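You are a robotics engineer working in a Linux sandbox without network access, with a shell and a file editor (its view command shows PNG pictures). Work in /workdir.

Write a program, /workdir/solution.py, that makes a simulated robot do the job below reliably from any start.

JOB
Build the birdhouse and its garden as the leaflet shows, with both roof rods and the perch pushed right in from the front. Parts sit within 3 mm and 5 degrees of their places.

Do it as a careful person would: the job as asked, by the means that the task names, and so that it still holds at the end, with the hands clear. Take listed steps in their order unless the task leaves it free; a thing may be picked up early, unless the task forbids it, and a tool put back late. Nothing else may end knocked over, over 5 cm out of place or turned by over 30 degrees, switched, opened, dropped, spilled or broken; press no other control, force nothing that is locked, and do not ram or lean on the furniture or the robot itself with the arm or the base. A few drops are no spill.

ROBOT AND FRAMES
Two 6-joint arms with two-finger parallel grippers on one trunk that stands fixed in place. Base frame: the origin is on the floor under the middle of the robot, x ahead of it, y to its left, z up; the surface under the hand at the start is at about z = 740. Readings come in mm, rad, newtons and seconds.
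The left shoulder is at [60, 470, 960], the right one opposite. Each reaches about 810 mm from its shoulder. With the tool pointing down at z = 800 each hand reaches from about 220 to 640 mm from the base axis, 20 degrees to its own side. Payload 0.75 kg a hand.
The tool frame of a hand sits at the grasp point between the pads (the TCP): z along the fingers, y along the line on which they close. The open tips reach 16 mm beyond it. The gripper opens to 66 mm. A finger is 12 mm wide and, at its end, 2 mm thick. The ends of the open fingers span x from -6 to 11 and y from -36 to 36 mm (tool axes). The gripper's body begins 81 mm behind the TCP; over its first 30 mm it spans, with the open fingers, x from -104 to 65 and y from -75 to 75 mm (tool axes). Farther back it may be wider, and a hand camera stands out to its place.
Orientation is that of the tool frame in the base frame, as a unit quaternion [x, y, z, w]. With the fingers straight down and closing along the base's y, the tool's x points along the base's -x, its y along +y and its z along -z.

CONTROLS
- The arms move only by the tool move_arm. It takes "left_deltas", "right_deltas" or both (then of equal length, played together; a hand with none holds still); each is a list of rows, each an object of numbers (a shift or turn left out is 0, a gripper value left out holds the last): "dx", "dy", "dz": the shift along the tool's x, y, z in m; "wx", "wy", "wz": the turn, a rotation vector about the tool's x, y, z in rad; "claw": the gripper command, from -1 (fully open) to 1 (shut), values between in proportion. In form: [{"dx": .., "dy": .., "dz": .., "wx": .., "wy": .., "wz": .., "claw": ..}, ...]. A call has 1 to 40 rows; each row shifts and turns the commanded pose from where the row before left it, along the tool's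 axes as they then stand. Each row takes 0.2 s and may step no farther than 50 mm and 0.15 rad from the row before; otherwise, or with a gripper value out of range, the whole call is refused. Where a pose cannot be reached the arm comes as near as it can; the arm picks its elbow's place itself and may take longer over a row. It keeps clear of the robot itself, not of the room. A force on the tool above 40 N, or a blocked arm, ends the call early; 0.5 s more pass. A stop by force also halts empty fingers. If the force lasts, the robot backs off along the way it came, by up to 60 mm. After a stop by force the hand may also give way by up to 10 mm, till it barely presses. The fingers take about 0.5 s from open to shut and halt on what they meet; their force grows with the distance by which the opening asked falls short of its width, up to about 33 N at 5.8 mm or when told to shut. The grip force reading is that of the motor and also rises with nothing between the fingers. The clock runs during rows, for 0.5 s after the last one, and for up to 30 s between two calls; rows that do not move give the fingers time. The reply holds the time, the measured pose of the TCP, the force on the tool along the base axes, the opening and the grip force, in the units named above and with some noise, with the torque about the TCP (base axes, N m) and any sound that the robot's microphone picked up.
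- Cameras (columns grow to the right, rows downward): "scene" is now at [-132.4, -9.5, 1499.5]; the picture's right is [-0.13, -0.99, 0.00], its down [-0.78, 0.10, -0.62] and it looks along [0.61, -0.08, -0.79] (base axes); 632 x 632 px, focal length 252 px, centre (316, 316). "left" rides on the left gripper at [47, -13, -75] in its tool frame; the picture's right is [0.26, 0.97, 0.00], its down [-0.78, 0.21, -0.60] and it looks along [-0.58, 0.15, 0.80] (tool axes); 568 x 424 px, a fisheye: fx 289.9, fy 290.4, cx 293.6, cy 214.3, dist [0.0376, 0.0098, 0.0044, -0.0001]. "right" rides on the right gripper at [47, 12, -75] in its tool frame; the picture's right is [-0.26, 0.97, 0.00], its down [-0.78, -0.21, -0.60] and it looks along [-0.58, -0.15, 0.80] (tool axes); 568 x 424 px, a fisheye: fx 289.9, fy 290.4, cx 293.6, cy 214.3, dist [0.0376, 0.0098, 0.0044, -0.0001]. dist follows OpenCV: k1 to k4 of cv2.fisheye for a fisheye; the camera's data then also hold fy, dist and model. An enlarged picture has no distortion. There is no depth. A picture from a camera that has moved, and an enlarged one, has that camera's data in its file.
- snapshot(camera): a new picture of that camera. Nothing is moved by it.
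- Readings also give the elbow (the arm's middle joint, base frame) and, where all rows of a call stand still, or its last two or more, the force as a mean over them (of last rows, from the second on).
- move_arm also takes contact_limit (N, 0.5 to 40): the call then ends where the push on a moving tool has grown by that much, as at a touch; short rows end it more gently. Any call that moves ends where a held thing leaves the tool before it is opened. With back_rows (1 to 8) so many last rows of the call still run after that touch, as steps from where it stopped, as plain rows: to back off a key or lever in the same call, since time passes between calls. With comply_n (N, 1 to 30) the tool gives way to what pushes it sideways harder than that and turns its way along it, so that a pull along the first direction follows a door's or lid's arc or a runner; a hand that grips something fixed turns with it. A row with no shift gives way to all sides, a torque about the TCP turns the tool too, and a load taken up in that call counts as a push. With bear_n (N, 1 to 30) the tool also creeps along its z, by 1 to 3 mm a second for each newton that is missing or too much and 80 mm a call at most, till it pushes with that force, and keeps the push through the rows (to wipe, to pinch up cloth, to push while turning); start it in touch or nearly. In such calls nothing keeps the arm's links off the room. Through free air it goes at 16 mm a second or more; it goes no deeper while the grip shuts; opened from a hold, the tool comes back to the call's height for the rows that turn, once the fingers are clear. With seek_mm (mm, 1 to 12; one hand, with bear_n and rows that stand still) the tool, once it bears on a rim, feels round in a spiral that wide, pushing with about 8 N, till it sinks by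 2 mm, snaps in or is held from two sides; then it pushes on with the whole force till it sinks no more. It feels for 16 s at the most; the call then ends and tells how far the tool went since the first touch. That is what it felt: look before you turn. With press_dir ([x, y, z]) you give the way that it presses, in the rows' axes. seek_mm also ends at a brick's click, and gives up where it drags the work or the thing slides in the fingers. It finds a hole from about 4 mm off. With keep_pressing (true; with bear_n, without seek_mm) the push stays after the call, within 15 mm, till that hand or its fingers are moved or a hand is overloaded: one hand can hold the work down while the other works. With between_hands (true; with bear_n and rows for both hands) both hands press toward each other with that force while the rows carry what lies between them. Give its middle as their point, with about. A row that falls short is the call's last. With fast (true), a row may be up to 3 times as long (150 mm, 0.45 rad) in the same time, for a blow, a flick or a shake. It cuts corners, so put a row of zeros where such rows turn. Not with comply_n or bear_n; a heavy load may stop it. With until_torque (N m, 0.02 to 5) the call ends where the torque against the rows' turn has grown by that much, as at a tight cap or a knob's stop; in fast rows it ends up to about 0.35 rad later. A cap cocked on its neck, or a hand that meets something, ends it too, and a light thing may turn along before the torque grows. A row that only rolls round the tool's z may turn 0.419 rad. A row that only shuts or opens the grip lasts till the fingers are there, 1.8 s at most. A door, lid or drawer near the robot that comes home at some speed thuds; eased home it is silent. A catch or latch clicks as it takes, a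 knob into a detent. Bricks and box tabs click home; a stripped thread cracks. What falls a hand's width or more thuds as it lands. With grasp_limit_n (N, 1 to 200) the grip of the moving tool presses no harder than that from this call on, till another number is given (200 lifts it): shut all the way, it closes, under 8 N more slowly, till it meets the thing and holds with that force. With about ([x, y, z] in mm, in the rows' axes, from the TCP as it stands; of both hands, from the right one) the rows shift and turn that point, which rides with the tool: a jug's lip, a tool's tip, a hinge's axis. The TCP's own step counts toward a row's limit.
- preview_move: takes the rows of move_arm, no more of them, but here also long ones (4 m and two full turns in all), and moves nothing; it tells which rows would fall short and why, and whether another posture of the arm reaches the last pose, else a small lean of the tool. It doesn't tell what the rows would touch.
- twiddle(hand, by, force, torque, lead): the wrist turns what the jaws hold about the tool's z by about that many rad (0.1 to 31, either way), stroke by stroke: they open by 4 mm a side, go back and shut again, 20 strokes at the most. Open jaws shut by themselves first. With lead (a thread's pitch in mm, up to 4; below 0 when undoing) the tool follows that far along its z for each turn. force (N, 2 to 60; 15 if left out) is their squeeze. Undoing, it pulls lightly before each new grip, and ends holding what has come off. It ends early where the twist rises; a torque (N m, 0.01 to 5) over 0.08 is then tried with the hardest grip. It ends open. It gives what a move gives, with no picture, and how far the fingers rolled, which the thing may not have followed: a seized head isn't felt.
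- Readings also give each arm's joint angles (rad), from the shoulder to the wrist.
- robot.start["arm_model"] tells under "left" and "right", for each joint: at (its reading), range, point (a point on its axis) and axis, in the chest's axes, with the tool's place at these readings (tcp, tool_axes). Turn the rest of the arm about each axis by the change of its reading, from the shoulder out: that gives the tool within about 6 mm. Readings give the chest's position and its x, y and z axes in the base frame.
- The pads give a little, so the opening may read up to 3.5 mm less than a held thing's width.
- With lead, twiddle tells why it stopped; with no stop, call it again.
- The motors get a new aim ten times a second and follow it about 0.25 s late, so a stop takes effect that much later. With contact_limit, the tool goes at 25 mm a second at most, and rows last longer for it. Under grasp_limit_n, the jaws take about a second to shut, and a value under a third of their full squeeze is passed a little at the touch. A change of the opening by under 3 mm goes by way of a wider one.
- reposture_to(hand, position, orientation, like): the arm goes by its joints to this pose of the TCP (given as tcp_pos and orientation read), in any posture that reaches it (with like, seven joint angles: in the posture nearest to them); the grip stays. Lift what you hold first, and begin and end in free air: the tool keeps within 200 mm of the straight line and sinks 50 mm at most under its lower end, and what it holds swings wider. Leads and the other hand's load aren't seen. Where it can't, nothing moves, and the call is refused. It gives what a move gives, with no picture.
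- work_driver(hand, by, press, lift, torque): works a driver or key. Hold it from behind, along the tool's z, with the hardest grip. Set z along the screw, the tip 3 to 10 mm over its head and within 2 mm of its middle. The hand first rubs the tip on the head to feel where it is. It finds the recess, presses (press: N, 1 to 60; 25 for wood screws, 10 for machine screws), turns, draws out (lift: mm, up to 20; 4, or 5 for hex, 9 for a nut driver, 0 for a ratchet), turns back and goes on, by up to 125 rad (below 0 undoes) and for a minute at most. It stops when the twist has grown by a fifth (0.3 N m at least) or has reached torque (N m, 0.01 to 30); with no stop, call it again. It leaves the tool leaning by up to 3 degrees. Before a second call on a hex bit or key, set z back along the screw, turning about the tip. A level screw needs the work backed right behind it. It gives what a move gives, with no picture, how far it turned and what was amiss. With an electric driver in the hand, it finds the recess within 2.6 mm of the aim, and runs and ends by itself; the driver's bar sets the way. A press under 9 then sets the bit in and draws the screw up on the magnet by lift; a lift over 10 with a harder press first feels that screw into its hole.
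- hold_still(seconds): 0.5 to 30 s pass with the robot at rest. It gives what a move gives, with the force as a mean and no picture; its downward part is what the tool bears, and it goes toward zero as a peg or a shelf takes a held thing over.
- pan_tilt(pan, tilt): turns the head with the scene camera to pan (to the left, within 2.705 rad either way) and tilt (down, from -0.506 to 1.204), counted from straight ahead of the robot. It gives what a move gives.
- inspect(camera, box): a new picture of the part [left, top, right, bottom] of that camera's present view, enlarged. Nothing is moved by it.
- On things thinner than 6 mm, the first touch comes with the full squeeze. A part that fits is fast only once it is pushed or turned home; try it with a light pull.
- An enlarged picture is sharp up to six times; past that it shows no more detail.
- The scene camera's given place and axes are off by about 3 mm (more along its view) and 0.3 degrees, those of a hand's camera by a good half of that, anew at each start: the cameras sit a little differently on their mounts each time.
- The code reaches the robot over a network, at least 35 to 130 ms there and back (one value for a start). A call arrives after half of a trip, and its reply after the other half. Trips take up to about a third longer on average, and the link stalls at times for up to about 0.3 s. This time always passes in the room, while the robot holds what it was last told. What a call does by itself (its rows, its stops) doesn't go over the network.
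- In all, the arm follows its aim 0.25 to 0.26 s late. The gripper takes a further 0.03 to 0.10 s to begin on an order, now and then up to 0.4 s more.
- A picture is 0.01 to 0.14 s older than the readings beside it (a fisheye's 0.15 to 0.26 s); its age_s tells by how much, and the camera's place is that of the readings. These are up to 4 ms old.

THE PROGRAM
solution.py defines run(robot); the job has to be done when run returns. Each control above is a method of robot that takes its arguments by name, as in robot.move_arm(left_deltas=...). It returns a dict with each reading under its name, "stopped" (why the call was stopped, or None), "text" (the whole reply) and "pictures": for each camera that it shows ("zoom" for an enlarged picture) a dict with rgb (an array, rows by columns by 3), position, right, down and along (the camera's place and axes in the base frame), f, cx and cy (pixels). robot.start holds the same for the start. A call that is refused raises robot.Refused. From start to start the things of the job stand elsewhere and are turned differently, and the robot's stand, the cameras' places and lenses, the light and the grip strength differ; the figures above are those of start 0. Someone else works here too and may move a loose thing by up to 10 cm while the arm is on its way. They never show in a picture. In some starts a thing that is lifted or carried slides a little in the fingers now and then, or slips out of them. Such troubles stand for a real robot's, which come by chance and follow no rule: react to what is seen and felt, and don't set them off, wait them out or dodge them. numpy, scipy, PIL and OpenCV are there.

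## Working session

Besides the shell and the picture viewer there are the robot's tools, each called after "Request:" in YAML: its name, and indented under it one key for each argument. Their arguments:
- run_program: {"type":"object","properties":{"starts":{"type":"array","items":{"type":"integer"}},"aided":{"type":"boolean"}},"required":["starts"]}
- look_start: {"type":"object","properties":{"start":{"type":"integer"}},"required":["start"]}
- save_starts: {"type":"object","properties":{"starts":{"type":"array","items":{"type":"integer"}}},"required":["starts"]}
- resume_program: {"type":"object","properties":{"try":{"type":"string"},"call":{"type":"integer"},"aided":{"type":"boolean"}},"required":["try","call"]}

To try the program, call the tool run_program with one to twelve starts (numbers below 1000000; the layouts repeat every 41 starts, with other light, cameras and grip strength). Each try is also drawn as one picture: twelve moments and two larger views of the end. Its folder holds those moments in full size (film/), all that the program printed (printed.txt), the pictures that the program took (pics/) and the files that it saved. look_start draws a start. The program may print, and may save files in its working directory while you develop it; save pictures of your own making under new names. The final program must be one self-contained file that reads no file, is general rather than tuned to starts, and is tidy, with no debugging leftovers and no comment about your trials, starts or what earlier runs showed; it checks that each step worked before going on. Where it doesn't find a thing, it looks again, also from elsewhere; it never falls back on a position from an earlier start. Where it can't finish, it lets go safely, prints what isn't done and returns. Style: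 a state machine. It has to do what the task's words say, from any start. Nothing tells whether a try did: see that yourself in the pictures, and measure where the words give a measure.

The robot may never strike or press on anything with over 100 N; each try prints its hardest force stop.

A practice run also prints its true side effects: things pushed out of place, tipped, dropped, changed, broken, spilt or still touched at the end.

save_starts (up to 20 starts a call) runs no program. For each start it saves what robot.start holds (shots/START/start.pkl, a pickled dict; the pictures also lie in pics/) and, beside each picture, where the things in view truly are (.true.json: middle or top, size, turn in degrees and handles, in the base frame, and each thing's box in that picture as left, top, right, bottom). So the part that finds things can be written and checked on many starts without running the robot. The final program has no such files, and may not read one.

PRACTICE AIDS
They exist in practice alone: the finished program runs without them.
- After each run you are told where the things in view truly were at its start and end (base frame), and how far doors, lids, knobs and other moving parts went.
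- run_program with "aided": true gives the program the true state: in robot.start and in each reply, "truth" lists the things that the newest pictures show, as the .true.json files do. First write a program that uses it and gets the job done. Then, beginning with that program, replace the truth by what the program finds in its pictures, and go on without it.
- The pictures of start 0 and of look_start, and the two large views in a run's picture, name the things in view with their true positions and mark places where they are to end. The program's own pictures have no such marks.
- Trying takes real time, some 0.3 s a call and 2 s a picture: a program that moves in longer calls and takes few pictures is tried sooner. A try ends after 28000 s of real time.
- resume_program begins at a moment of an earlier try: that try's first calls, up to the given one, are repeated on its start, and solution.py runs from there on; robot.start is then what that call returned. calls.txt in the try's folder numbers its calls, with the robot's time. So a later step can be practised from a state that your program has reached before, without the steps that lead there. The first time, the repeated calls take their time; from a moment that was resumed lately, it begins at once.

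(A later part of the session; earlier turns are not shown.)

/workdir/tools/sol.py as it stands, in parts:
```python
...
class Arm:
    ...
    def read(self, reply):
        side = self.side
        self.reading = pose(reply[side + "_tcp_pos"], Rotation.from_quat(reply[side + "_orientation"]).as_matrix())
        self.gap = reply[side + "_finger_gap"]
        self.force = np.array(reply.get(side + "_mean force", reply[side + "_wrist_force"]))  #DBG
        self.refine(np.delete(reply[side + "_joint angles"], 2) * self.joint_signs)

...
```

```bash
cd /workdir && cat tools/lg.py | head -30; python3 tools/lg.py 026_30 '.' 500 560 200 | head -70; ls runs/026_start30 | head -20
```

```text
# lg.py RUN_START regex [t0 t1] [width]   (sim clock range), e.g. lg.py 018_6 'miss|peck' 340 436
import sys,re
r,k=sys.argv[1].split('_');pat=sys.argv[2]
t0,t1=(float(sys.argv[3]),float(sys.argv[4])) if len(sys.argv)>4 else (-1,1e9)
w=int(sys.argv[5]) if len(sys.argv)>5 else 140
AB=[('entrance gable','EG'),('plain gable','PG'),('second ','2'),('first ','1'),('roof panel','RP'),('glide off by','g'),(' holder','H'),(' tulip','T'),('right','R'),('left','L')]
for l in open(f'/workdir/runs/{r}_start{k}/log.txt'):
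    m=re.match(r'\[ *(\d+) +(\d+)\] *(.*)',l)
    if not m:
        if 'CRASH' in pat: print(l.rstrip()[:w])
        continue
    if t0<=int(m[2])<=t1 and re.search(pat,m[3]):
        s=re.sub(r' +',' ',m[3]).replace('[ ','[').replace(' ]',']')
        s=re.sub(r'-?\d+\.\d+',lambda x:'%.1f'%float(x[0]) if not re.search('found|find|review',m[3]) else x[0],s)
        for a,b in AB: s=s.replace(a,b)
        print(m[2],s[:w])
501 g [0.1 0.0 0.1] [1.9 1.1 -0.7] 12.6
501 peck None 1 [-2.6 0.6 0.3]
501 fit 100 1.1s 1rod 93/89% floor 61/70% PG 73/84% EG 478/92% 2wall 20/95% 1wall 29/99% ridge 305/93% 1RP 125/87% 2RP 429/93% 2rod 251/93% | moved floor 1.6mm 0.0d (0.8s), EG 1.1mm 0.8d (3.3s), ridge 0.6
501 learn L 19 L over [-0.4 -0.2 0.2] [0.0 0.0 -0.0]
501 learn R 20 L over [-0.3 -0.1 0.3] [0.0 -0.1 -0.0]
501 miss R rod [-1.1 0.4 0.1] [0. 1.1 -0.1 -0.1 -0.0 0.1] pad [0.1 -8.8 2.0]
501 STATE release call 381
507 g [1.2 0.7 0.5] [4.2 4.4 -0.4] 19.6
507 STATE check call 384
507 fit 101 1.1s 1rod 205/94% floor 96/89% PG 91/87% EG 513/90% 2wall 8/87% 1wall 27/100% ridge 318/94% 1RP 237/95% 2RP 427/93% 2rod 259/92% | moved floor 1.6mm 0.0d (0.8s)
507 learn L 19 L over [-0.4 0.0 0.0] [0.1 0.0 -0.0]
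507 learn R 20 L over [-0. -0. 0.1] [0.0 0.0 0.1]
507 miss R rod [-0.2 0.5 0.1] [0.0 0.2 -0.4 0.0 -0.0 -0.1] pad [38.3 34.8 -104.9]
507 DONE R rod
507 STATE choose call 387
507 STATE pick call 388
507 plan perch -> perch R cost 0.4 pad [2. -32. 4.] z [0.2 -0.2 -1.0] xz 0.2 flip 1
514 fit 102 0.1s perch 132/63% roofH 88/96% | moved perch 1.6mm 16.7d (3.5s)
514 fit 103 0.0s perch 119/42% roofH 89/94% | moved R hand 1.0mm 0.1d (0.9s), perch 7.4mm 9.6d (2.9s)
514 fit 104 0.1s perch 110/75% roofH 89/95% | moved perch 2.1mm 23.2d (1.6s)
514 fit 105 0.1s perch 123/48% roofH 89/96% | moved R hand 2.4mm 0.4d (0.7s), perch 10.3mm 14.5d (1.4s)
514 fit 106 0.1s perch 112/46% roofH 89/95% | moved perch 4.5mm 22.6d (0.7s)
514 fit 107 0.1s perch 96/48% roofH 89/96% | moved R hand 1.7mm 0.5d (0.3s), perch 15.3mm 23.3d (0.9s)
514 learn R 21 L over [-0.1 -0.4 -0.2] [-0.1 -0.1 -0.1]
514 surprise [7.2 -0.5 -9.6]
514 SETBACK pick the R hand cannot get there in a straight line 
514 STATE recover call 392
520 STATE choose call 393
520 STATE arrange call 394
520 site [434.4 58.8] -80.9 score 2.9 now [3.2] [4. 0.7 1.3 0.1 0.1]
520 plan floor -> 2 R cost 4.2 pad [48. -101. 3.] z [-0.3 0.7 -0.7] xz -0.7 flip 1
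529 fit 108 0.3s floor 371/78% PG 52/88% EG 190/88% 2wall 4/86% 1wall 16/96% ridge 83/87% 1RP 101/91% 2RP 180/93% 1rod 76/85% 2rod 77/96% | moved 
529 learn R 22 L over [-0.1 0.1 0.2] [-0.0 0.0 0.1]
529 surprise [-0.1 -0.3 0.1]
532 g [0.7 1.0 -0.2] [4.4 4. -1.9] 13.6
534 g [-0.0 0.1 -0.7] [-1.8 -0.4 -1.6] 13.6
535 g [2.5 -2.5 2.8] [-1. -5.7 3.3] 12.9
537 g [0.8 1.1 1.0] [-1. -0.2 -1.2] 13.6
538 g [0.0 -0.1 -0.4] [-1.7 -0.8 -1.6] 13.6
540 g [-0.0 -1.1 -0.6] [-3.2 -3.4 0.7] 13.5
540 closed in floor [1.4 1.3 1.0]
541 gripped floor 8.4
544 g [-19.2 8.6 -0.3] [-3.4 0. -0.8] 9.2
544 fit 109 0.6s floor 370/75% PG 36/87% EG 222/83% 1wall 41/100% ridge 55/91% 1RP 102/92% 2RP 187/95% 1rod 82/99% 2rod 82/97% | moved floor 10.2mm 5.0d (7.1s), R hand 1.3mm 0.2d (1.3s), 2rod 0.7mm 0.2d (
544 learn R 23 L over [0.1 0.3 -1.1] [-0.2 0.1 -0.1]
544 dragged [403.4 80.7] -72.0 off [-26.5 -27.1 0. 0. 0. 8.8]
550 g [1.6 0.1 -0.4] [4.1 2.7 -2.1] 13.5
550 STATE choose call 411
550 review doubts pinkT 12.00 0.11 0.03
550 review doubts pinkT 81.60 0.11 0.66
550 find pinkT [(417, 0.79, [286.0, -22.0, 748.0], -120), (237, 0.64, [237.0, -3.0, 748.0], -117), (233, 0.64, [238.0, -4.0, 748.0], -110)]
550 fit 110 0.0s pinkT 75/94% | moved 
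550 found pinkT [269.64 -11.4 749.3] -120.73 0.91
550 STATE arrange call 414
550 site [423.4 60.7] -87.0 score 2.7 now [4.4] [4. 0.7 1.3 2.7 0.1]
550 plan floor -> 1 R cost 1.8 pad [48. -101. 3.] z [-0.2 0.7 -0.7] xz -0.7 flip 1
554 fit 111 0.4s floor 373/76% PG 46/87% EG 198/87% 1wall 14/94% ridge 50/93% 1RP 128/94% 2RP 182/94% 1rod 70/99% 2rod 42/97% | moved floor 1.8mm 0.3d (0.9s)
554 learn R 23 L over [-0.2 0.1 -0.1] [-0.1 -0.1 0.]
554 surprise [1.6 1.0 -0.2]
557 g [-1.1 -0.2 -0.3] [-3.1 -3.7 0.] 13.5
557 fit 112 0.3s floor 309/70% PG 59/74% EG 197/85% 1wall 12/100% ridge 53/84% 1RP 125/94% 2RP 182/94% 1rod 76/89% 2rod 51/92% | moved 2rod 0.5mm 0.2d (1.6s)
557 fit 113 0.3s floor 309/70% PG 59/74% EG 197/85% 1wall 12/100% ridge 53/86% 1RP 125/94% 2RP 182/94% 1rod 76/89% 2rod 51/92% | moved 2rod 0.5mm 0.2d (1.6s)
557 fit 114 0.5s floor 310/73% PG 64/53% EG 195/82% 1wall 11/61% ridge 60/83% 1RP 127/83% 2RP 183/94% 1rod 75/89% 2rod 48/99% | moved R hand 7.5mm 4.2d (1.8s), 2rod 0.5mm 0.2d (1.7s)
557 learn R 22 L over [-0.1 0.0 -0.4] [-0.1 -0.3 -0.1]
557 surprise [-0.2 -0.2 -0.1]
560 g [-0.5 0.5 0.2] [2.6 1.2 -2.5] 13.5
calls.txt
dbg
film
film.png
hang.txt
log.txt
pics
printed.txt
solution.py
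```

```bash
cd /workdir && cat exp/dev.py; cat tools/res.sh; cat tools/fits.py; cat tools/dbg.py
```

```text
import os; os.environ['OPENBLAS_NUM_THREADS']='1'
import sol,dbg,traceback,cv2
cv2.setNumThreads(1)
said=[]
sol.print=lambda *a: said.append(' '.join(map(str,a)))
RESUME=None
STOP=None
def hook(job,state):
    if STOP and state=='choose' and all(s.done for s in job.seats if STOP in s.name): raise SystemExit('stop')
DROP=0
def inject(robot):
    import numpy as np
    rng=np.random.default_rng(int(abs(sum(robot.start['left_tcp_pos'])*10))+int(robot.start['pictures']['scene']['f']*100))
    todo=[n for l in sol.STOCK.values() for n,_,_ in l if rng.random()<DROP];dbg.log('TODROP',todo)
    old=sol.Bench.travel
    def travel(self,arm,joints):
        if arm.held is not None and arm.held.name in todo:
            todo.remove(arm.held.name);path=arm.paced(sol.route(self.world,arm,joints),36);k=int((len(path)+1)*rng.random())
            if k: arm.follow(path[:k])
            dbg.log('INJECT',arm.held.name,arm.held.middle)
            arm.grip(arm.gap+16);arm.grip(0);raise sol.Setback('injected drop of '+arm.held.name)
        old(self,arm,joints)
    sol.Bench.travel=travel
def run(robot):
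    if DROP and not RESUME: inject(robot)
    r=dbg.Counting(robot);dbg.S['hook']=hook;job=None
    try:
        if RESUME:
            job=dbg.load(RESUME);_,n,state=os.path.basename(RESUME)[:-4].split('_',2);r.calls=int(n)
            job.boards,job.pins=job.seats[:4],job.seats[7:10]
            job.run(getattr(job,state))
        else:
            job=sol.Job(r);job.run(job.survey)
    except BaseException as e:
        dbg.log('CRASH',traceback.format_exc());print('CRASH',repr(e))
    print('done',sum(s.done for s in job.seats),'setbacks',len(said),said[-1:] )
#!/bin/bash
# res.sh RUN_START CALL STATE [STOP] [limit]
r=${1%_*}; k=${1#*_}
f=/workdir/runs/${r}_start$k/dbg/job_$(printf %03d $2)_$3.pkl
ls $f || exit 1
stop=None; [ -n "$4" ] && stop="'$4'"
sed -e "s#^RESUME=.*#RESUME='$f'#" -e "s#^STOP=.*#STOP=$stop#" /workdir/exp/dev.py > /workdir/exp/dev_r.py
cd /workdir && python3 build.py exp/dev_r.py ${5:-900}
# fits.py RUN_START n n n ... -> v/a.png ; an argument with _ switches the run
import sys,cv2,numpy as np
ims=[]
for a in sys.argv[1:]:
    if '_' in a: r,k=a.split('_');continue
    ims.append(cv2.imread(f'/workdir/runs/{r}_start{k}/dbg/{int(a):03d}.jpg'))
w=max(i.shape[1] for i in ims)
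cv2.imwrite('/workdir/v/a.png',np.vstack([np.pad(i,((0,0),(0,w-i.shape[1]),(0,0))) for i in ims]))
import os,pickle,time,numpy as np,cv2,io
S=dict(n=0,dir='dbg',dump=True,echo=False,t0=time.time(),last=None,draw=True,clock=0.0)
np.set_printoptions(precision=2,suppress=True,linewidth=200)
def fmt(a):
    if isinstance(a,(float,np.floating)): return '%.2f'%a
    return str(a)
def log(*a):
    s='[%4.0f %4.0f] '%(time.time()-S['t0'],S['clock'])+' '.join(fmt(x) for x in a)
    if S['echo']: print(s)
    else:
        with open('log.txt','a') as f: f.write(s+'\n')
class P(pickle.Pickler):
    def persistent_id(s,o):
        import sol
        if isinstance(o,Counting): return 'ROBOT'
        if isinstance(o,sol.Shape):
            for k,v in sol.SHAPES.items():
                if v is o: return k
    def reducer_override(s,o):
        import sol
        if isinstance(o,sol.View):
            return mkview,(cv2.imencode('.jpg',o.raw,[cv2.IMWRITE_JPEG_QUALITY,97,cv2.IMWRITE_JPEG_SAMPLING_FACTOR,cv2.IMWRITE_JPEG_SAMPLING_FACTOR_444])[1],o.focal,o.centre,o.camera)
        if isinstance(o,sol.Camera): o.lens={k:v for k,v in o.lens.items() if k!='rgb'}
        return NotImplemented
def mkview(j,f,c,cam):
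    import sol
    return sol.View(dict(rgb=cv2.imdecode(j,1),f=f,cx=c[0]+.5,cy=c[1]+.5),cam)
class U(pickle.Unpickler):
    def persistent_load(s,k):
        import sol
        return S.get('robot') if k=='ROBOT' else sol.SHAPES[k]
def load(f):
    import sol
    sol.World.right_edge,sol.World.left_edge=-540,580
    return U(open(f,"rb")).load()
def save(f,o):
    with open(f,'wb') as h: P(h).dump(o)
def overlay(views,edges,support):
    ims=[];k=0
    for v,e in zip(views,edges):
        im=v.raw.copy()
        for p,n,s in zip(e.pixels,e.normals,support[k:k+len(e.pixels)]):
            t=n[::-1]*(1,-1)*1.2
            cv2.line(im,tuple(np.round((p-t)*16).astype(int)),tuple(np.round((p+t)*16).astype(int)),(0,0,255) if s>0.25 else (255,0,255) if s>0.08 else (255,0,0),1,cv2.LINE_AA,4)
        k+=len(e.pixels); ims.append(cv2.resize(im,(568,568),interpolation=cv2.INTER_AREA) if im.shape[:2]!=(568,568) else im)
    return np.hstack(ims)
def note(what,*a):
    import sol
    os.makedirs(S['dir'],exist_ok=True)
    if what=='fit':
        S['n']+=1;S['t']=time.process_time();S['before']={b:b.local for b in a[3]}
        if S['dump']: save('%s/%03d.pkl'%(S['dir'],S['n']),a)
    elif what=='fitted':
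        world,views,things,doubts,edges,support,state,blocks=a
        mv=[]
        for b,bl in zip(doubts,blocks):
            d=sol.step_of(sol.inverse(S['before'][b])@b.local)
            if sol.norm(state[bl])>1.5 or sol.norm(d[:3])>1: mv.append('%s %.1fmm %.1fd (%.1fs)'%(b.name,sol.norm(d[:3]),sol.norm(d[3:])/sol.DEG,sol.norm(state[bl])))
        log('  fit %d %.1fs'%(S['n'],time.process_time()-S['t']),' '.join('%s %d/%d%%'%(t.name,t.seen,t.match*100) for t in things if t.seen>0),'| moved',', '.join(mv))
        if S['draw']:
            im=overlay(views,edges,support);cv2.putText(im,str(S['n']),(4,16),0,0.6,(255,255,0),2);S['last']=im
            if S['dump']: cv2.imwrite('%s/%03d.jpg'%(S['dir'],S['n']),im[...,::-1],[cv2.IMWRITE_JPEG_QUALITY,90])
    elif what=='save': save('%s/%s.pkl'%(S['dir'],a[0]),a[1])
    elif what=='row':
        with open('%s/%s.rows'%(S['dir'],a[0]),'ab') as f: pickle.dump(a[1],f)
    elif what=='clock': S['clock']=a[0]
def rows(f):
    out=[]
    with open(f,'rb') as h:
        while True:
            try: out.append(pickle.load(h))
            except EOFError: return out
def wire(W,v,scale=1.0):
    import sol
    n=(v.size*scale).astype(int)
    u=np.stack(np.meshgrid(np.arange(n[0]),np.arange(n[1])),-1).reshape(-1,2)
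    d,k=W.cast(v.camera.pose[:3,3],v.rays((u+1.0)/scale-.5));k=k.reshape(n[::-1]);d=np.minimum(d.reshape(n[::-1]),3000)
    im=cv2.resize(v.raw,tuple(n),interpolation=cv2.INTER_CUBIC)
    e=(k!=np.roll(k,1,0))|(k!=np.roll(k,1,1))|(cv2.Laplacian(d,-1)>d/v.focal/scale*0.7)
    im[e]=(im[e]*0.4+np.array((0,0,150))).astype(np.uint8);return im
_note=note
def note(what,*a):
    if what=='reply':
        for l in a[0]['text'].split('\n'):
            if l.strip() and not l.startswith(('left_','right_','clock','chest','head pan','left joints','right joints','stops so far')): log('  SAYS',l[:300])
    else: _note(what,*a)
_note2=note
def note(what,*a):
    import sol
    if what=='quiet': S['quiet']=a[0]
    elif what in('fit','fitted') and S.get('quiet'): pass
    elif what=='find':
        S['nf']=S.get('nf',0)+1
        if S['dump']: os.makedirs(S['dir'],exist_ok=True);save('%s/find_%03d_%d.pkl'%(S['dir'],S['n']+1,S['nf']),a)
    elif what=='plan': log('  plan',plantext(a[0]))
    elif what=='state':
        r=S.get('robot');n=r.calls if r else 0
        log('STATE',a[1],'call',n);os.makedirs(S['dir'],exist_ok=True)
        save('%s/job_%03d_%s.pkl'%(S['dir'],n,a[1]),a[0])
        if S.get('hook'): S['hook'](*a)
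    else: _note2(what,*a)
def plantext(p):
    import sol
    if p is None: return 'NONE'
    t=p.part.pose@p.grip
    return '%s -> %s %s cost %.1f pad %s z %s xz %.1f flip %d'%(p.part.name,p.seat.name if hasattr(p.seat,'name') else len(p.slide),p.arm.side,p.cost,sol.place_of(p.grip,sol.PAD).round(),t[:3,2],t[2,0],p.flip)
class Counting:
    def __init__(s,r,calls=0): s.r=r;s.calls=calls;S['robot']=s
    def __getattr__(s,k):
        v=getattr(s.r,k)
        if k in('start','Refused') or not callable(v): return v
        def f(**kw):
            s.calls+=1
            return v(**kw)
        return f
```

```bash
cd /workdir && python3 tools/fits.py 026_30 104 108 109 && python3 - <<'E'
import cv2
im=cv2.imread('/workdir/v/a.png');print(im.shape)
E
```

```text
(1704, 1136, 3)
```

View /workdir/v/a.png

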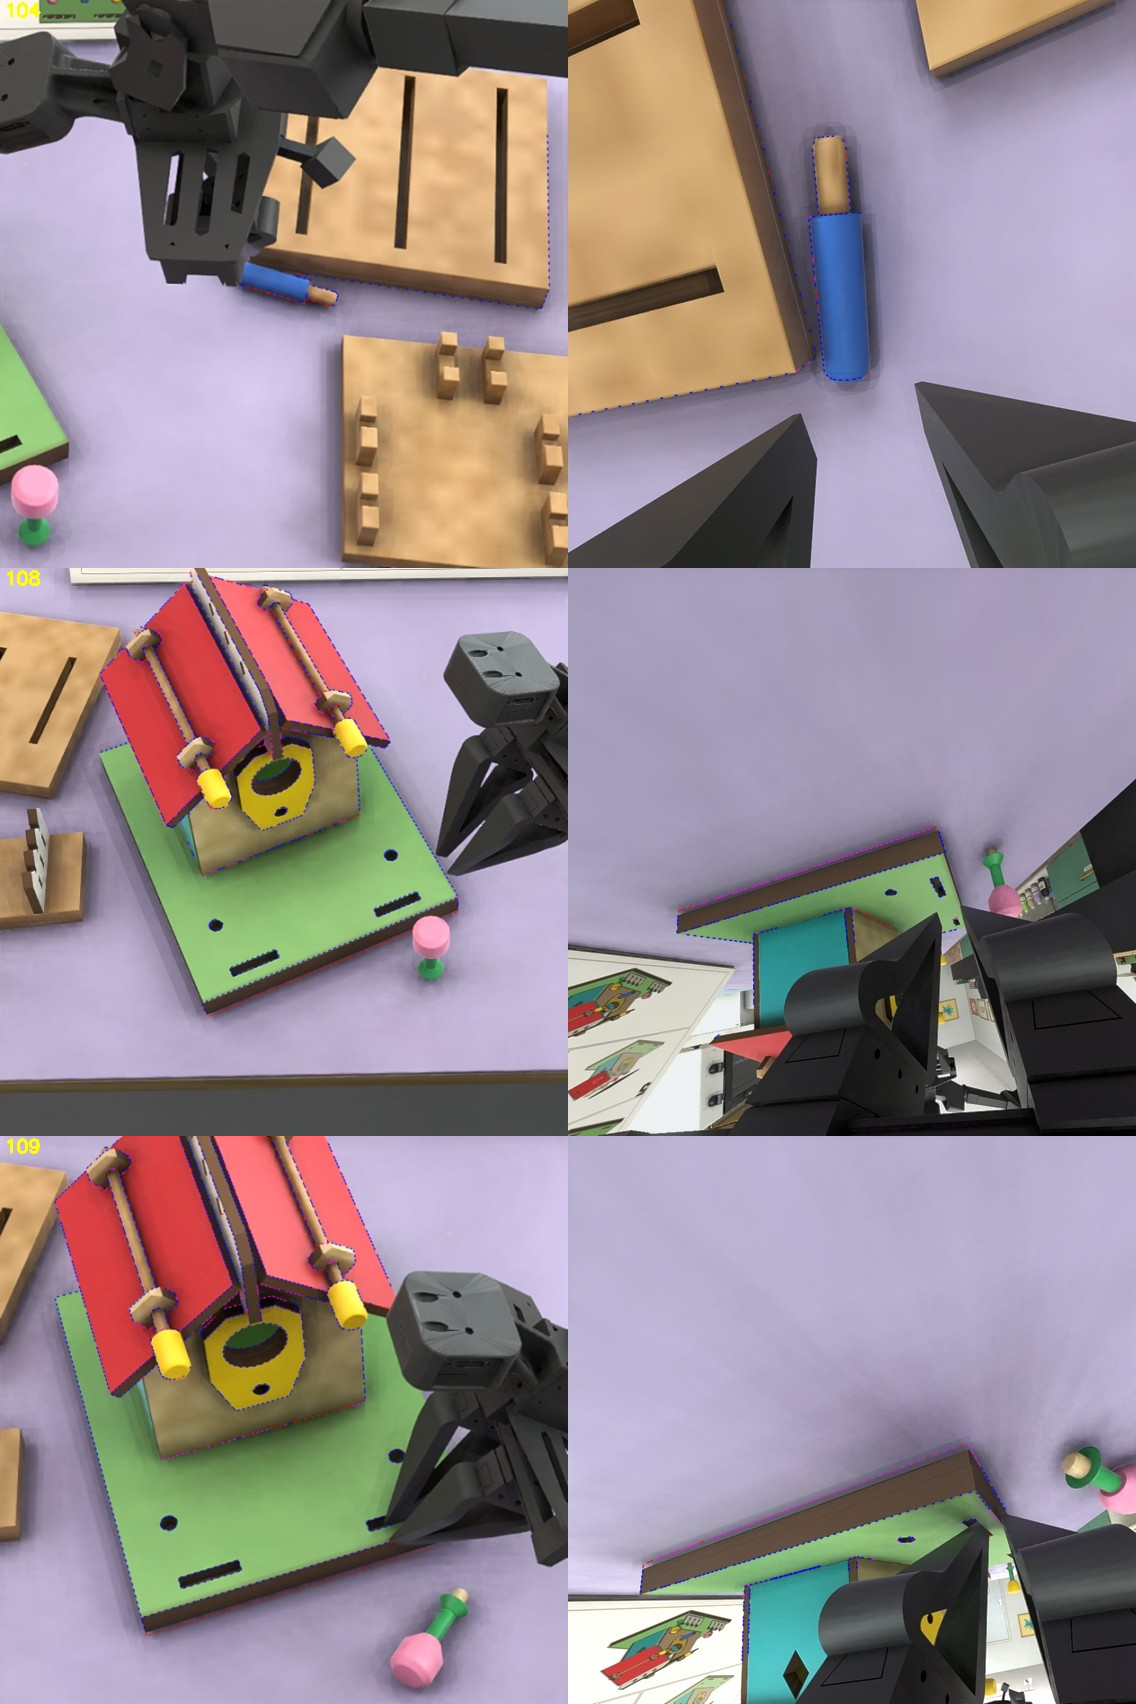

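```bash
cd /workdir && python3 - <<'E'
import glob,re
for f in sorted(glob.glob('runs/02[0-6]_start*/log.txt')):
    L=open(f).read().split('\n');st=None
    for i,l in enumerate(L):
        m=re.search(r'STATE (\w+)',l)
        if m: st=m[1]
        m=re.search(r'plan (\w+ tulip) -> (.*?) (left|right) cost (\S+) pad \[(.*?)\] z \[(.*?)\]',l)
        if m and st=='pick':
            pad=[float(x) for x in m[5].split()];z=[float(x) for x in m[6].split()]
            if pad[2]<30 or float(m[4])>3:
                nxt=[re.sub(r'\[.*?\] *','',x,1)[:50] for x in L[i+1:i+60] if re.search('gripped|SETBACK',x)][:2]
                print(f.split('/')[1],m[1],m[4],pad,z,nxt)
E
python3 tools/lg.py 026_30 'plan|surpr|closed|gripp|SETB|found|site|dragged' 560 900 150 | head -60
```

```text
026_start29 yellow tulip 6.5 [0.0, -0.0, 37.0] [0.48, 0.51, -0.71] ['gripped yellow tulip 20.50']
026_start30 pink tulip 4.6 [0.0, 4.0, -5.0] [-0.49, 0.29, -0.82] ['gripped pink tulip 0.10', 'SETBACK pick the fingers missed the pink tulip ']
026_start30 pink tulip 4.8 [0.0, 4.0, -5.0] [-0.5, 0.3, -0.81] ['SETBACK pick the pink tulip is not seen where it s', 'SETBACK pick the pink tulip is not seen where it s']
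026_start30 pink tulip 5.3 [0.0, 4.0, -5.0] [-0.67, 0.39, -0.63] ['SETBACK pick the pink tulip is not seen where it s']
026_start30 pink tulip 9.5 [1.0, 2.0, 15.0] [-0.11, -0.5, -0.86] ['SETBACK pick the pink tulip is not seen where it s', 'SETBACK pick the pink tulip is not seen where it s']
026_start30 pink tulip 10.5 [1.0, 2.0, 15.0] [-0.11, -0.5, -0.86] ['SETBACK pick the pink tulip is not seen where it s']
026_start30 pink tulip 14.3 [4.0, -0.0, -5.0] [-0.09, -0.49, -0.87] ['SETBACK pick the pink tulip is not seen where it s', 'SETBACK pick the pink tulip is not seen where it s']
026_start30 pink tulip 15.3 [4.0, -0.0, -5.0] [-0.09, -0.49, -0.87] ['SETBACK pick the pink tulip is not seen where it s']
566 closed in floor [1.3 1.5 0.6]
567 gripped floor 8.5
572 dragged [403.4 81.6] -76.0 off [-21.9 -18.9 0. 0. 0. 11.0]
578 site [423.4 61.6] -91.0 score 2.7 now [4.2] [4. 0.7 1.3 2.7 0.1]
578 plan floor -> 1 R cost 1.8 pad [48. -101. 3.] z [-0.2 0.7 -0.7] xz -0.7 flip 1
582 surprise [0.2 1.3 0.3]
587 closed in floor [-0.4 1.1 -1.7]
588 gripped floor 8.4
593 dragged [408.3 85.6] -79.9 off [-23.7 -15.5 0. 0. 0. 11.2]
595 SETBACK arrange the R arm was stopped: stopped in row 1 (R hand): the held thing L the tool; the commanded pose is now the measured one 
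605 site [428.3 85.6] -94.9 score 2.7 now [2.8] [4. 0.7 1.3 2.7 0.1]
605 plan floor -> 1 R cost 2.1 pad [48. -101. 3.] z [-0.1 0.7 -0.7] xz 0.7 flip -1
621 surprise [3.0 -0.1 -0.2]
623 surprise [-0.2 -0.1 0.1]
638 closed in floor [-0.3 1.8 -1.0]
639 gripped floor 8.2
644 dragged [419.1 99.6] -90.2 off [-13.1 -10.3 0. 0. 0. 4.7]
648 site [419.1 99.6] -90.2 score 1.2 now [1.2] [4. 0.9 1.3 2.7 0.1]
648 plan perch -> perch R cost 6.0 pad [2. 9. 3.] z [0.2 0.2 -0.9] xz 0.3 flip 1
669 surprise [0.0 0.1 -0.5]
678 closed in perch [-0.7 0.6 -0.4]
679 gripped perch 6.5
682 plan perch -> perch L cost 3.3 pad [-2. -19. -4.] z [-0.4 -0.6 0.7] xz 0.7 flip 1
696 surprise [1.2 -0.9 -0.1]
702 closed in perch [0.0 0.0 0.2]
703 gripped perch 11.2
765 plan yellowT -> yellowT L cost 0.1 pad [0. -0. 37.] z [-0.5 0.1 -0.9] xz 0.5 flip 1
785 surprise [-0.5 -0.0 0.4]
791 closed in yellowT [-0.3 -0.3 0.3]
792 gripped yellowT 20.2
818 plan 1fence -> L fence L cost 0.7 pad [0. 0. 23.] z [0.6 0.1 -0.8] xz -0.6 flip 1
830 surprise [0.1 0.1 -0.4]
836 closed in 1fence [-0.7 0.6 -0.4]
837 gripped 1fence 5.4
854 SETBACK place the 1fence has slid in the fingers 
881 plan 2fence -> R fence L cost 1.3 pad [0. 0. 22.] z [0.0 -0.5 -0.9] xz -0.5 flip 1
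886 surprise [-0.1 0.6 0.2]
892 closed in 2fence [0.1 0.7 -0.7]
893 gripped 2fence 58.8<stdin>:11: DeprecationWarning: 'count' is passed as positional argument
```

```bash
cd /workdir && python3 - <<'E' 2>/dev/null
import glob,re
for f in sorted(glob.glob('runs/0*_start*/log.txt')):
    L=open(f).read().split('\n');st=None
    for i,l in enumerate(L):
        m=re.search(r'STATE (\w+)',l)
        if m: st=m[1]
        m=re.search(r'plan (\w+ tulip) -> (.*?) (left|right) cost (\S+) pad \[(.*?)\] z \[(.*?)\]',l)
        if m and '026_start30' not in f:
            pad=[float(x) for x in m[5].split()];z=[float(x) for x in m[6].split()]
            if pad[2]<30 or float(m[4])>3:
                nxt=[re.sub(r'\[.*?\] *','',x,1)[:50] for x in L[i+1:i+60] if re.search('gripped|SETBACK',x)][:2]
                print(f.split('/')[1],st,m[1],m[4],pad,z,nxt)
E
grep -l "INJECT" runs/*/log.txt | wc -l; grep -h INJECT runs/*/log.txt | cut -c1-70 | head -40; python3 tools/lg.py 026_30 'plan|surpr|closed|gripp|SETB|found|fit' 905 960 170 | head -20
```

```text
026_start29 pick yellow tulip 6.5 [0.0, -0.0, 37.0] [0.48, 0.51, -0.71] ['gripped yellow tulip 20.50']
11
[ 273  148] INJECT pink tulip [465.99 202.41 841.59]
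[ 518  292] INJECT entrance gable [414.3  -23.31 854.57]
[1363  702] INJECT ridge [ 553.08 -108.09  933.33]
[ 186  105] INJECT yellow tulip [356.85 172.69 837.85]
[ 414  232] INJECT entrance gable [321.5   -0.46 859.7 ]
[ 651  352] INJECT first wall [496.24 110.13 929.07]
[ 208  114] INJECT pink tulip [399.68 296.18 844.1 ]
[ 405  224] INJECT plain gable [ 624.38  295.62 1180.55]
[1982  967] INJECT second fence [370.73 213.25 925.92]
[ 355  175] INJECT entrance gable [576.46 315.36 843.98]
[ 551  265] INJECT second wall [428.96 115.94 979.11]
[ 598  296] INJECT first wall [562.45 212.25 857.08]
[1128  531] INJECT ridge [540.62 -68.37 908.43]
[ 629  307] INJECT ridge [ 531.07 -133.86  833.3 ]
[ 604  295] INJECT ridge [444.5    1.85 940.66]
[ 430  218] INJECT second wall [515.65 352.71 857.26]
[ 472  248] INJECT first wall [440.07 162.39 938.41]
[ 983  491] INJECT ridge [381.3   58.85 938.46]
[ 248  140] INJECT plain gable [535.35 387.42 879.88]
[ 440  220] INJECT entrance gable [528.5  278.5  972.29]
[1035  541] INJECT second roof panel [ 549.26 -129.06  995.62]
[ 244  144] INJECT plain gable [ 437.13   14.49 1084.15]
909 fit 155 1.3s 2fence 223/93% floor 176/67% EG 147/79% 2wall 2/29% 1wall 2/100% ridge 29/81% 1RP 41/94% 2RP 62/86% 2rod 34/100% perch 38/98% 1fence 47/86% yellowT 185/94% |
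915 fit 156 0.7s 2fence 295/95% floor 266/73% EG 111/83% 1wall 2/100% ridge 14/86% 1RP 25/98% 2RP 65/88% 2rod 31/96% perch 60/97% 1fence 69/89% yellowT 210/94% | moved perch 
915 plan pinkT -> pinkT R cost 4.6 pad [0. 4. -5.] z [-0.5 0.3 -0.8] xz 0.6 flip 1
936 fit 157 0.2s pinkT 204/92% floor 102/60% EG 31/79% 1wall 2/100% perch 46/99% 1fence 23/96% 2fence 137/91% yellowT 83/95% | moved 
936 surprise [-0.5 -0.2 0.1]
940 closed in pinkT [-0.4 0.9 0.7]
941 gripped pinkT 0.1
941 SETBACK pick the fingers missed the pinkT 
951 fit 158 0.0s pinkT 14/24% | moved pinkT 2.0mm 2.7d (0.7s)
951 fit 159 0.0s pinkT 10/11% | moved pinkT 1.6mm 2.1d (0.7s)
951 fit 160 0.0s pinkT 13/31% | moved 
951 fit 161 0.0s pinkT 9/28% | moved 
951 fit 162 0.0s pinkT 8/34% | moved 
951 fit 163 0.0s pinkT 11/24% | moved 
951 fit 164 0.0s pinkT 7/50% | moved pinkT 1.6mm 2.5d (0.7s)
951 fit 165 0.0s pinkT 13/28% | moved pinkT 2.1mm 2.2d (0.6s)
951 fit 166 0.0s pinkT 19/25% | moved 
951 fit 167 0.0s pinkT 18/37% | moved pinkT 1.4mm 3.0d (0.7s)
951 fit 168 0.0s pinkT 15/25% | moved pinkT 2.7mm 2.9d (0.7s)
951 fit 169 0.0s pinkT 10/30% | moved 
```

```bash
cd /workdir && python3 tools/fits.py 026_30 157; ls runs/026_start30/pics | wc -l;  ls runs/026_start30/pics | sed -n '1,3p'; grep -n "" runs/026_start30/calls.txt | sed -n '676,700p' | cut -c1-140
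```

```text
2166
000_left.json
000_left.png
000_right.json
676:676 930.4 s move_arm
677:677 935.6 s move_arm
678:678 935.7 s inspect
679:679 935.8 s inspect
680:680 938.3 s move_arm
681:681 940.0 s move_arm
682:682 941.2 s move_arm
683:683 942.4 s move_arm
684:684 943.5 s move_arm
685:685 945.5 s move_arm
686:686 951.0 s move_arm
687:687 951.0 s inspect
688:688 951.2 s inspect
689:689 951.7 s inspect
690:690 951.8 s inspect
691:691 951.9 s inspect
692:692 952.0 s inspect
693:693 953.5 s inspect
694:694 953.6 s inspect
695:695 953.7 s inspect
696:696 953.8 s inspect
697:697 954.0 s inspect
698:698 954.1 s inspect
699:699 954.2 s inspect
700:700 954.4 s inspect
```

View /workdir/v/a.png

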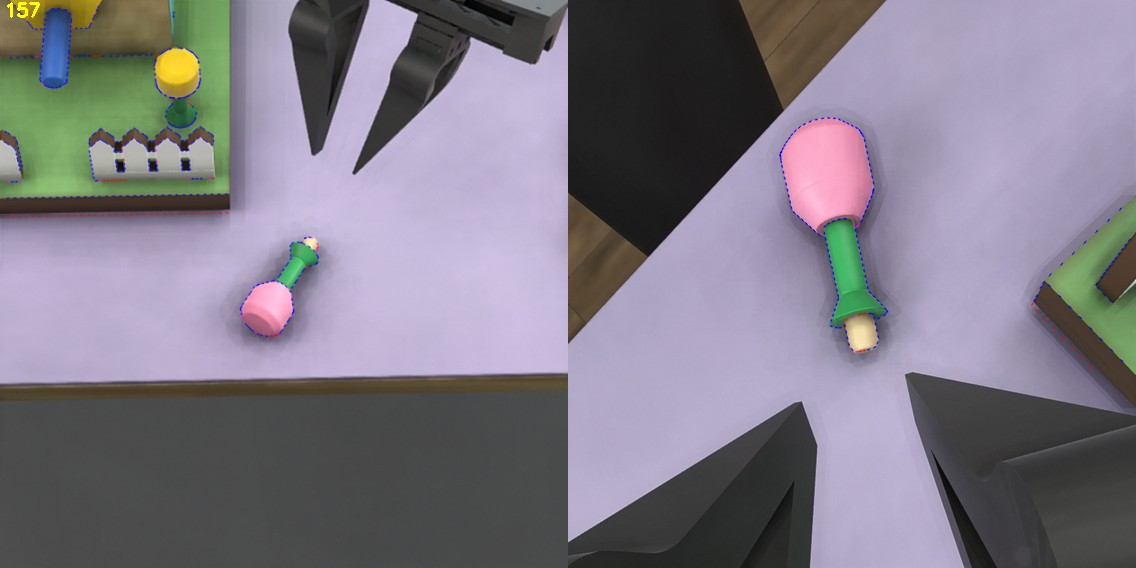

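```bash
cd /workdir && P='plan|surpr|gripp|SETB|found|site|dragged|DONE|review|JOGG'; echo 20; python3 tools/lg.py 026_20 "$P" 555 790 130 | head -42; echo 24; python3 tools/lg.py 026_24 "$P" 500 640 130 | head -30
```

```text
20
556 DONE L rod
556 plan perch -> perch R cost 0.4 pad [1. -32. 5.] z [-0.1 -0.2 -1.0] xz 0.3 flip 1
564 SETBACK pick the perch is not seen where it should be 
570 plan perch -> perch R cost 0.8 pad [3. -32. 3.] z [-0.5 0.1 -0.9] xz 0.3 flip 1
574 SETBACK pick the perch is not seen where it should be 
580 found perch [368.85 -211.73 764.11] -24.46 0.81
580 plan perch -> perch R cost 1.0 pad [-2. -32. 4.] z [0.4 -0.5 -0.7] xz -0.5 flip -1
590 SETBACK pick the perch is not seen where it should be 
599 plan perch -> perch R cost 1.1 pad [4. -32. 2.] z [-0.6 0.2 -0.8] xz 0.4 flip 1
603 SETBACK pick the perch is not seen where it should be 
609 found perch [365.14 -205.49 768.41] 5.97 0.78
609 site [345.6 11.7] -88.9 score 2.6 now [2.6] [1.5 1.8 1.3 0.1 0.1]
609 plan perch -> perch R cost 3.9 pad [4. 9. 1.] z [-0.1 -0.2 -1.0] xz -0.2 flip 1
624 surprise [3.3 -0.9 -4.6]
626 surprise [0.1 0.1 0.0]
631 gripped perch 6.9
634 plan perch -> perch L cost 3.4 pad [-5. -32. -1.] z [0.1 0.5 0.9] xz -0.5 flip 1
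649 surprise [0.9 -1.1 -0.5]
655 gripped perch 11.5
703 SETBACK check the perch does not sit R 
703 plan perch -> perch L cost 0.4 pad [-0. -32. 5.] z [0.5 0.0 -0.8] xz -0.5 flip 1
713 surprise [0.4 0. 0.6]
719 gripped perch 11.6
727 DONE perch
727 JOGGED L rod False
727 JOGGED R rod False
727 JOGGED perch False
727 plan pinkT -> pinkT L cost 0.1 pad [-0. 0. 37.] z [-0.1 -0.5 -0.9] xz -0.5 flip 1
741 surprise [-0.6 -0.7 -0.4]
748 gripped pinkT 20.2
770 DONE pinkT
770 plan yellowT -> yellowT L cost 0.5 pad [0. 0. 37.] z [-0.3 -0.4 -0.9] xz -0.5 flip 1
780 surprise [-1.2 -1.4 1.1]
786 gripped yellowT 20.3
24
526 DONE L rod
526 site [371.9 62.5] -72.6 score 1.7 now [1.7] [9. 1.3 1.3 0.1 0.1]
526 SETBACK dislodge no hand can bring the perch to its place 
526 found perch [374.63 -146.28 758.02] 7.35 0.81
526 site [371.9 62.5] -72.6 score 1.7 now [1.7] [4. 1.3 1.3 0.1 0.1]
526 plan perch -> perch R cost 4.7 pad [0. 9. 4.] z [0.0 -0.3 -1.0] xz -0.3 flip 1
544 surprise [-4.9 1.2 6.8]
546 surprise [-0.3 -0.1 0.6]
550 gripped perch 6.6
554 plan perch -> perch L cost 3.4 pad [0. -32. -5.] z [-0.1 0.5 0.9] xz -0.5 flip 1
569 surprise [0.1 -0.9 0.5]
576 gripped perch 11.4
613 DONE perch
613 JOGGED L rod False
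613 JOGGED R rod False
613 JOGGED perch False
613 plan pinkT -> pinkT L cost 0.1 pad [0. 0. 37.] z [-0.3 -0.4 -0.9] xz -0.5 flip 1
624 surprise [-1.8 -0.6 0.9]
630 gripped pinkT 20.3
```

```bash
cd /workdir && python3 tools/lg.py 026_20 'fit|found' 560 626 150 | awk 'NR%3==1' | head -22; python3 tools/lg.py 026_20 'found perch' 0 100; python3 tools/lg.py 026_24 'found perch|fit.*perch' 0 547 120 | tail -12
```

```text
564 fit 106 0.1s perch 95/28% rod rest 223/85% | moved R hand 1.1mm 0.1d (0.9s), perch 1.1mm 4.1d (1.0s)
564 fit 109 0.1s perch 98/25% rod rest 220/86% | moved R hand 1.4mm 0.4d (0.6s), perch 3.3mm 11.2d (0.9s)
574 fit 112 0.1s perch 67/30% rod rest 270/88% | moved 
574 fit 115 0.1s perch 95/19% rod rest 268/89% | moved R hand 1.0mm 0.1d (0.3s), perch 4.3mm 13.7d (1.0s)
580 fit 118 0.0s perch 43/77% | moved 
580 fit 121 0.0s perch 39/59% | moved 
580 fit 124 0.0s perch 27/56% | moved perch 7.9mm 5.3d (1.0s)
580 fit 127 0.0s perch 34/77% | moved perch 4.1mm 7.5d (1.2s)
580 fit 130 0.0s perch 30/64% | moved perch 2.0mm 5.8d (0.8s)
580 fit 133 0.0s perch 41/43% | moved perch 2.5mm 5.0d (0.8s)
580 fit 136 0.0s perch 24/50% | moved perch 3.1mm 1.9d (0.5s)
590 fit 138 0.1s perch 81/5% rod rest 123/86% | moved perch 2.3mm 1.8d (0.9s)
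590 fit 141 0.1s perch 59/14% rod rest 126/87% | moved perch 14.3mm 16.5d (0.9s)
603 fit 144 0.1s perch 81/19% rod rest 255/88% | moved perch 1.7mm 1.1d (0.8s)
603 fit 147 0.1s perch 68/35% rod rest 246/88% | moved R hand 1.1mm 0.2d (0.1s), perch 20.9mm 15.1d (1.1s)
609 fit 150 0.0s perch 41/79% | moved 
609 fit 153 0.0s perch 34/69% | moved perch 1.9mm 1.0d (0.3s)
609 fit 156 0.0s perch 32/81% | moved perch 3.0mm 4.5d (0.7s)
609 fit 159 0.0s perch 31/85% | moved perch 3.4mm 7.4d (1.1s)
609 fit 162 0.0s perch 32/71% | moved perch 4.7mm 4.7d (0.8s)
609 fit 165 0.0s perch 34/72% | moved perch 3.1mm 4.3d (0.7s)
624 fit 167 0.1s perch 63/72% rod rest 249/89% | moved perch 3.1mm 2.6d (1.5s)
8 found perch [367.98 -210.29 764.2] -21.14 0.76
10 fit 30 0.0s perch 6/100% | moved 
10 found perch [373.9 -147.76 759.09] -75.02 0.89
526 fit 107 0.0s perch 29/83% | moved 
526 fit 108 0.0s perch 24/91% | moved perch 2.1mm 3.0d (0.7s)
526 fit 109 0.0s perch 28/79% | moved perch 1.5mm 2.0d (0.4s)
526 fit 110 0.0s perch 26/47% | moved perch 1.5mm 1.7d (0.5s)
526 fit 111 0.0s perch 24/49% | moved perch 1.1mm 0.1d (0.3s)
526 found perch [374.63 -146.28 758.02] 7.35 0.81
544 fit 112 0.1s perch 88/88% rod rest 212/88% | moved perch 8.3mm 0.6d (3.3s)
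544 fit 113 0.1s perch 50/30% rod rest 214/86% | moved perch 1.3mm 1.1d (0.5s)
546 fit 114 0.1s perch 44/82% rod rest 202/86% | moved 
546 fit 115 0.1s perch 60/55% rod rest 202/86% | moved 
```

```bash
cd /workdir && python3 tools/fits.py 026_20 106 167 026_24 112 && python3 - <<'E'
import cv2
im=cv2.imread('/workdir/v/a.png');cv2.imwrite('/workdir/v/a.png',cv2.resize(im,None,fx=0.75,fy=0.75,interpolation=cv2.INTER_AREA))
E
```

```text
(no output)
```

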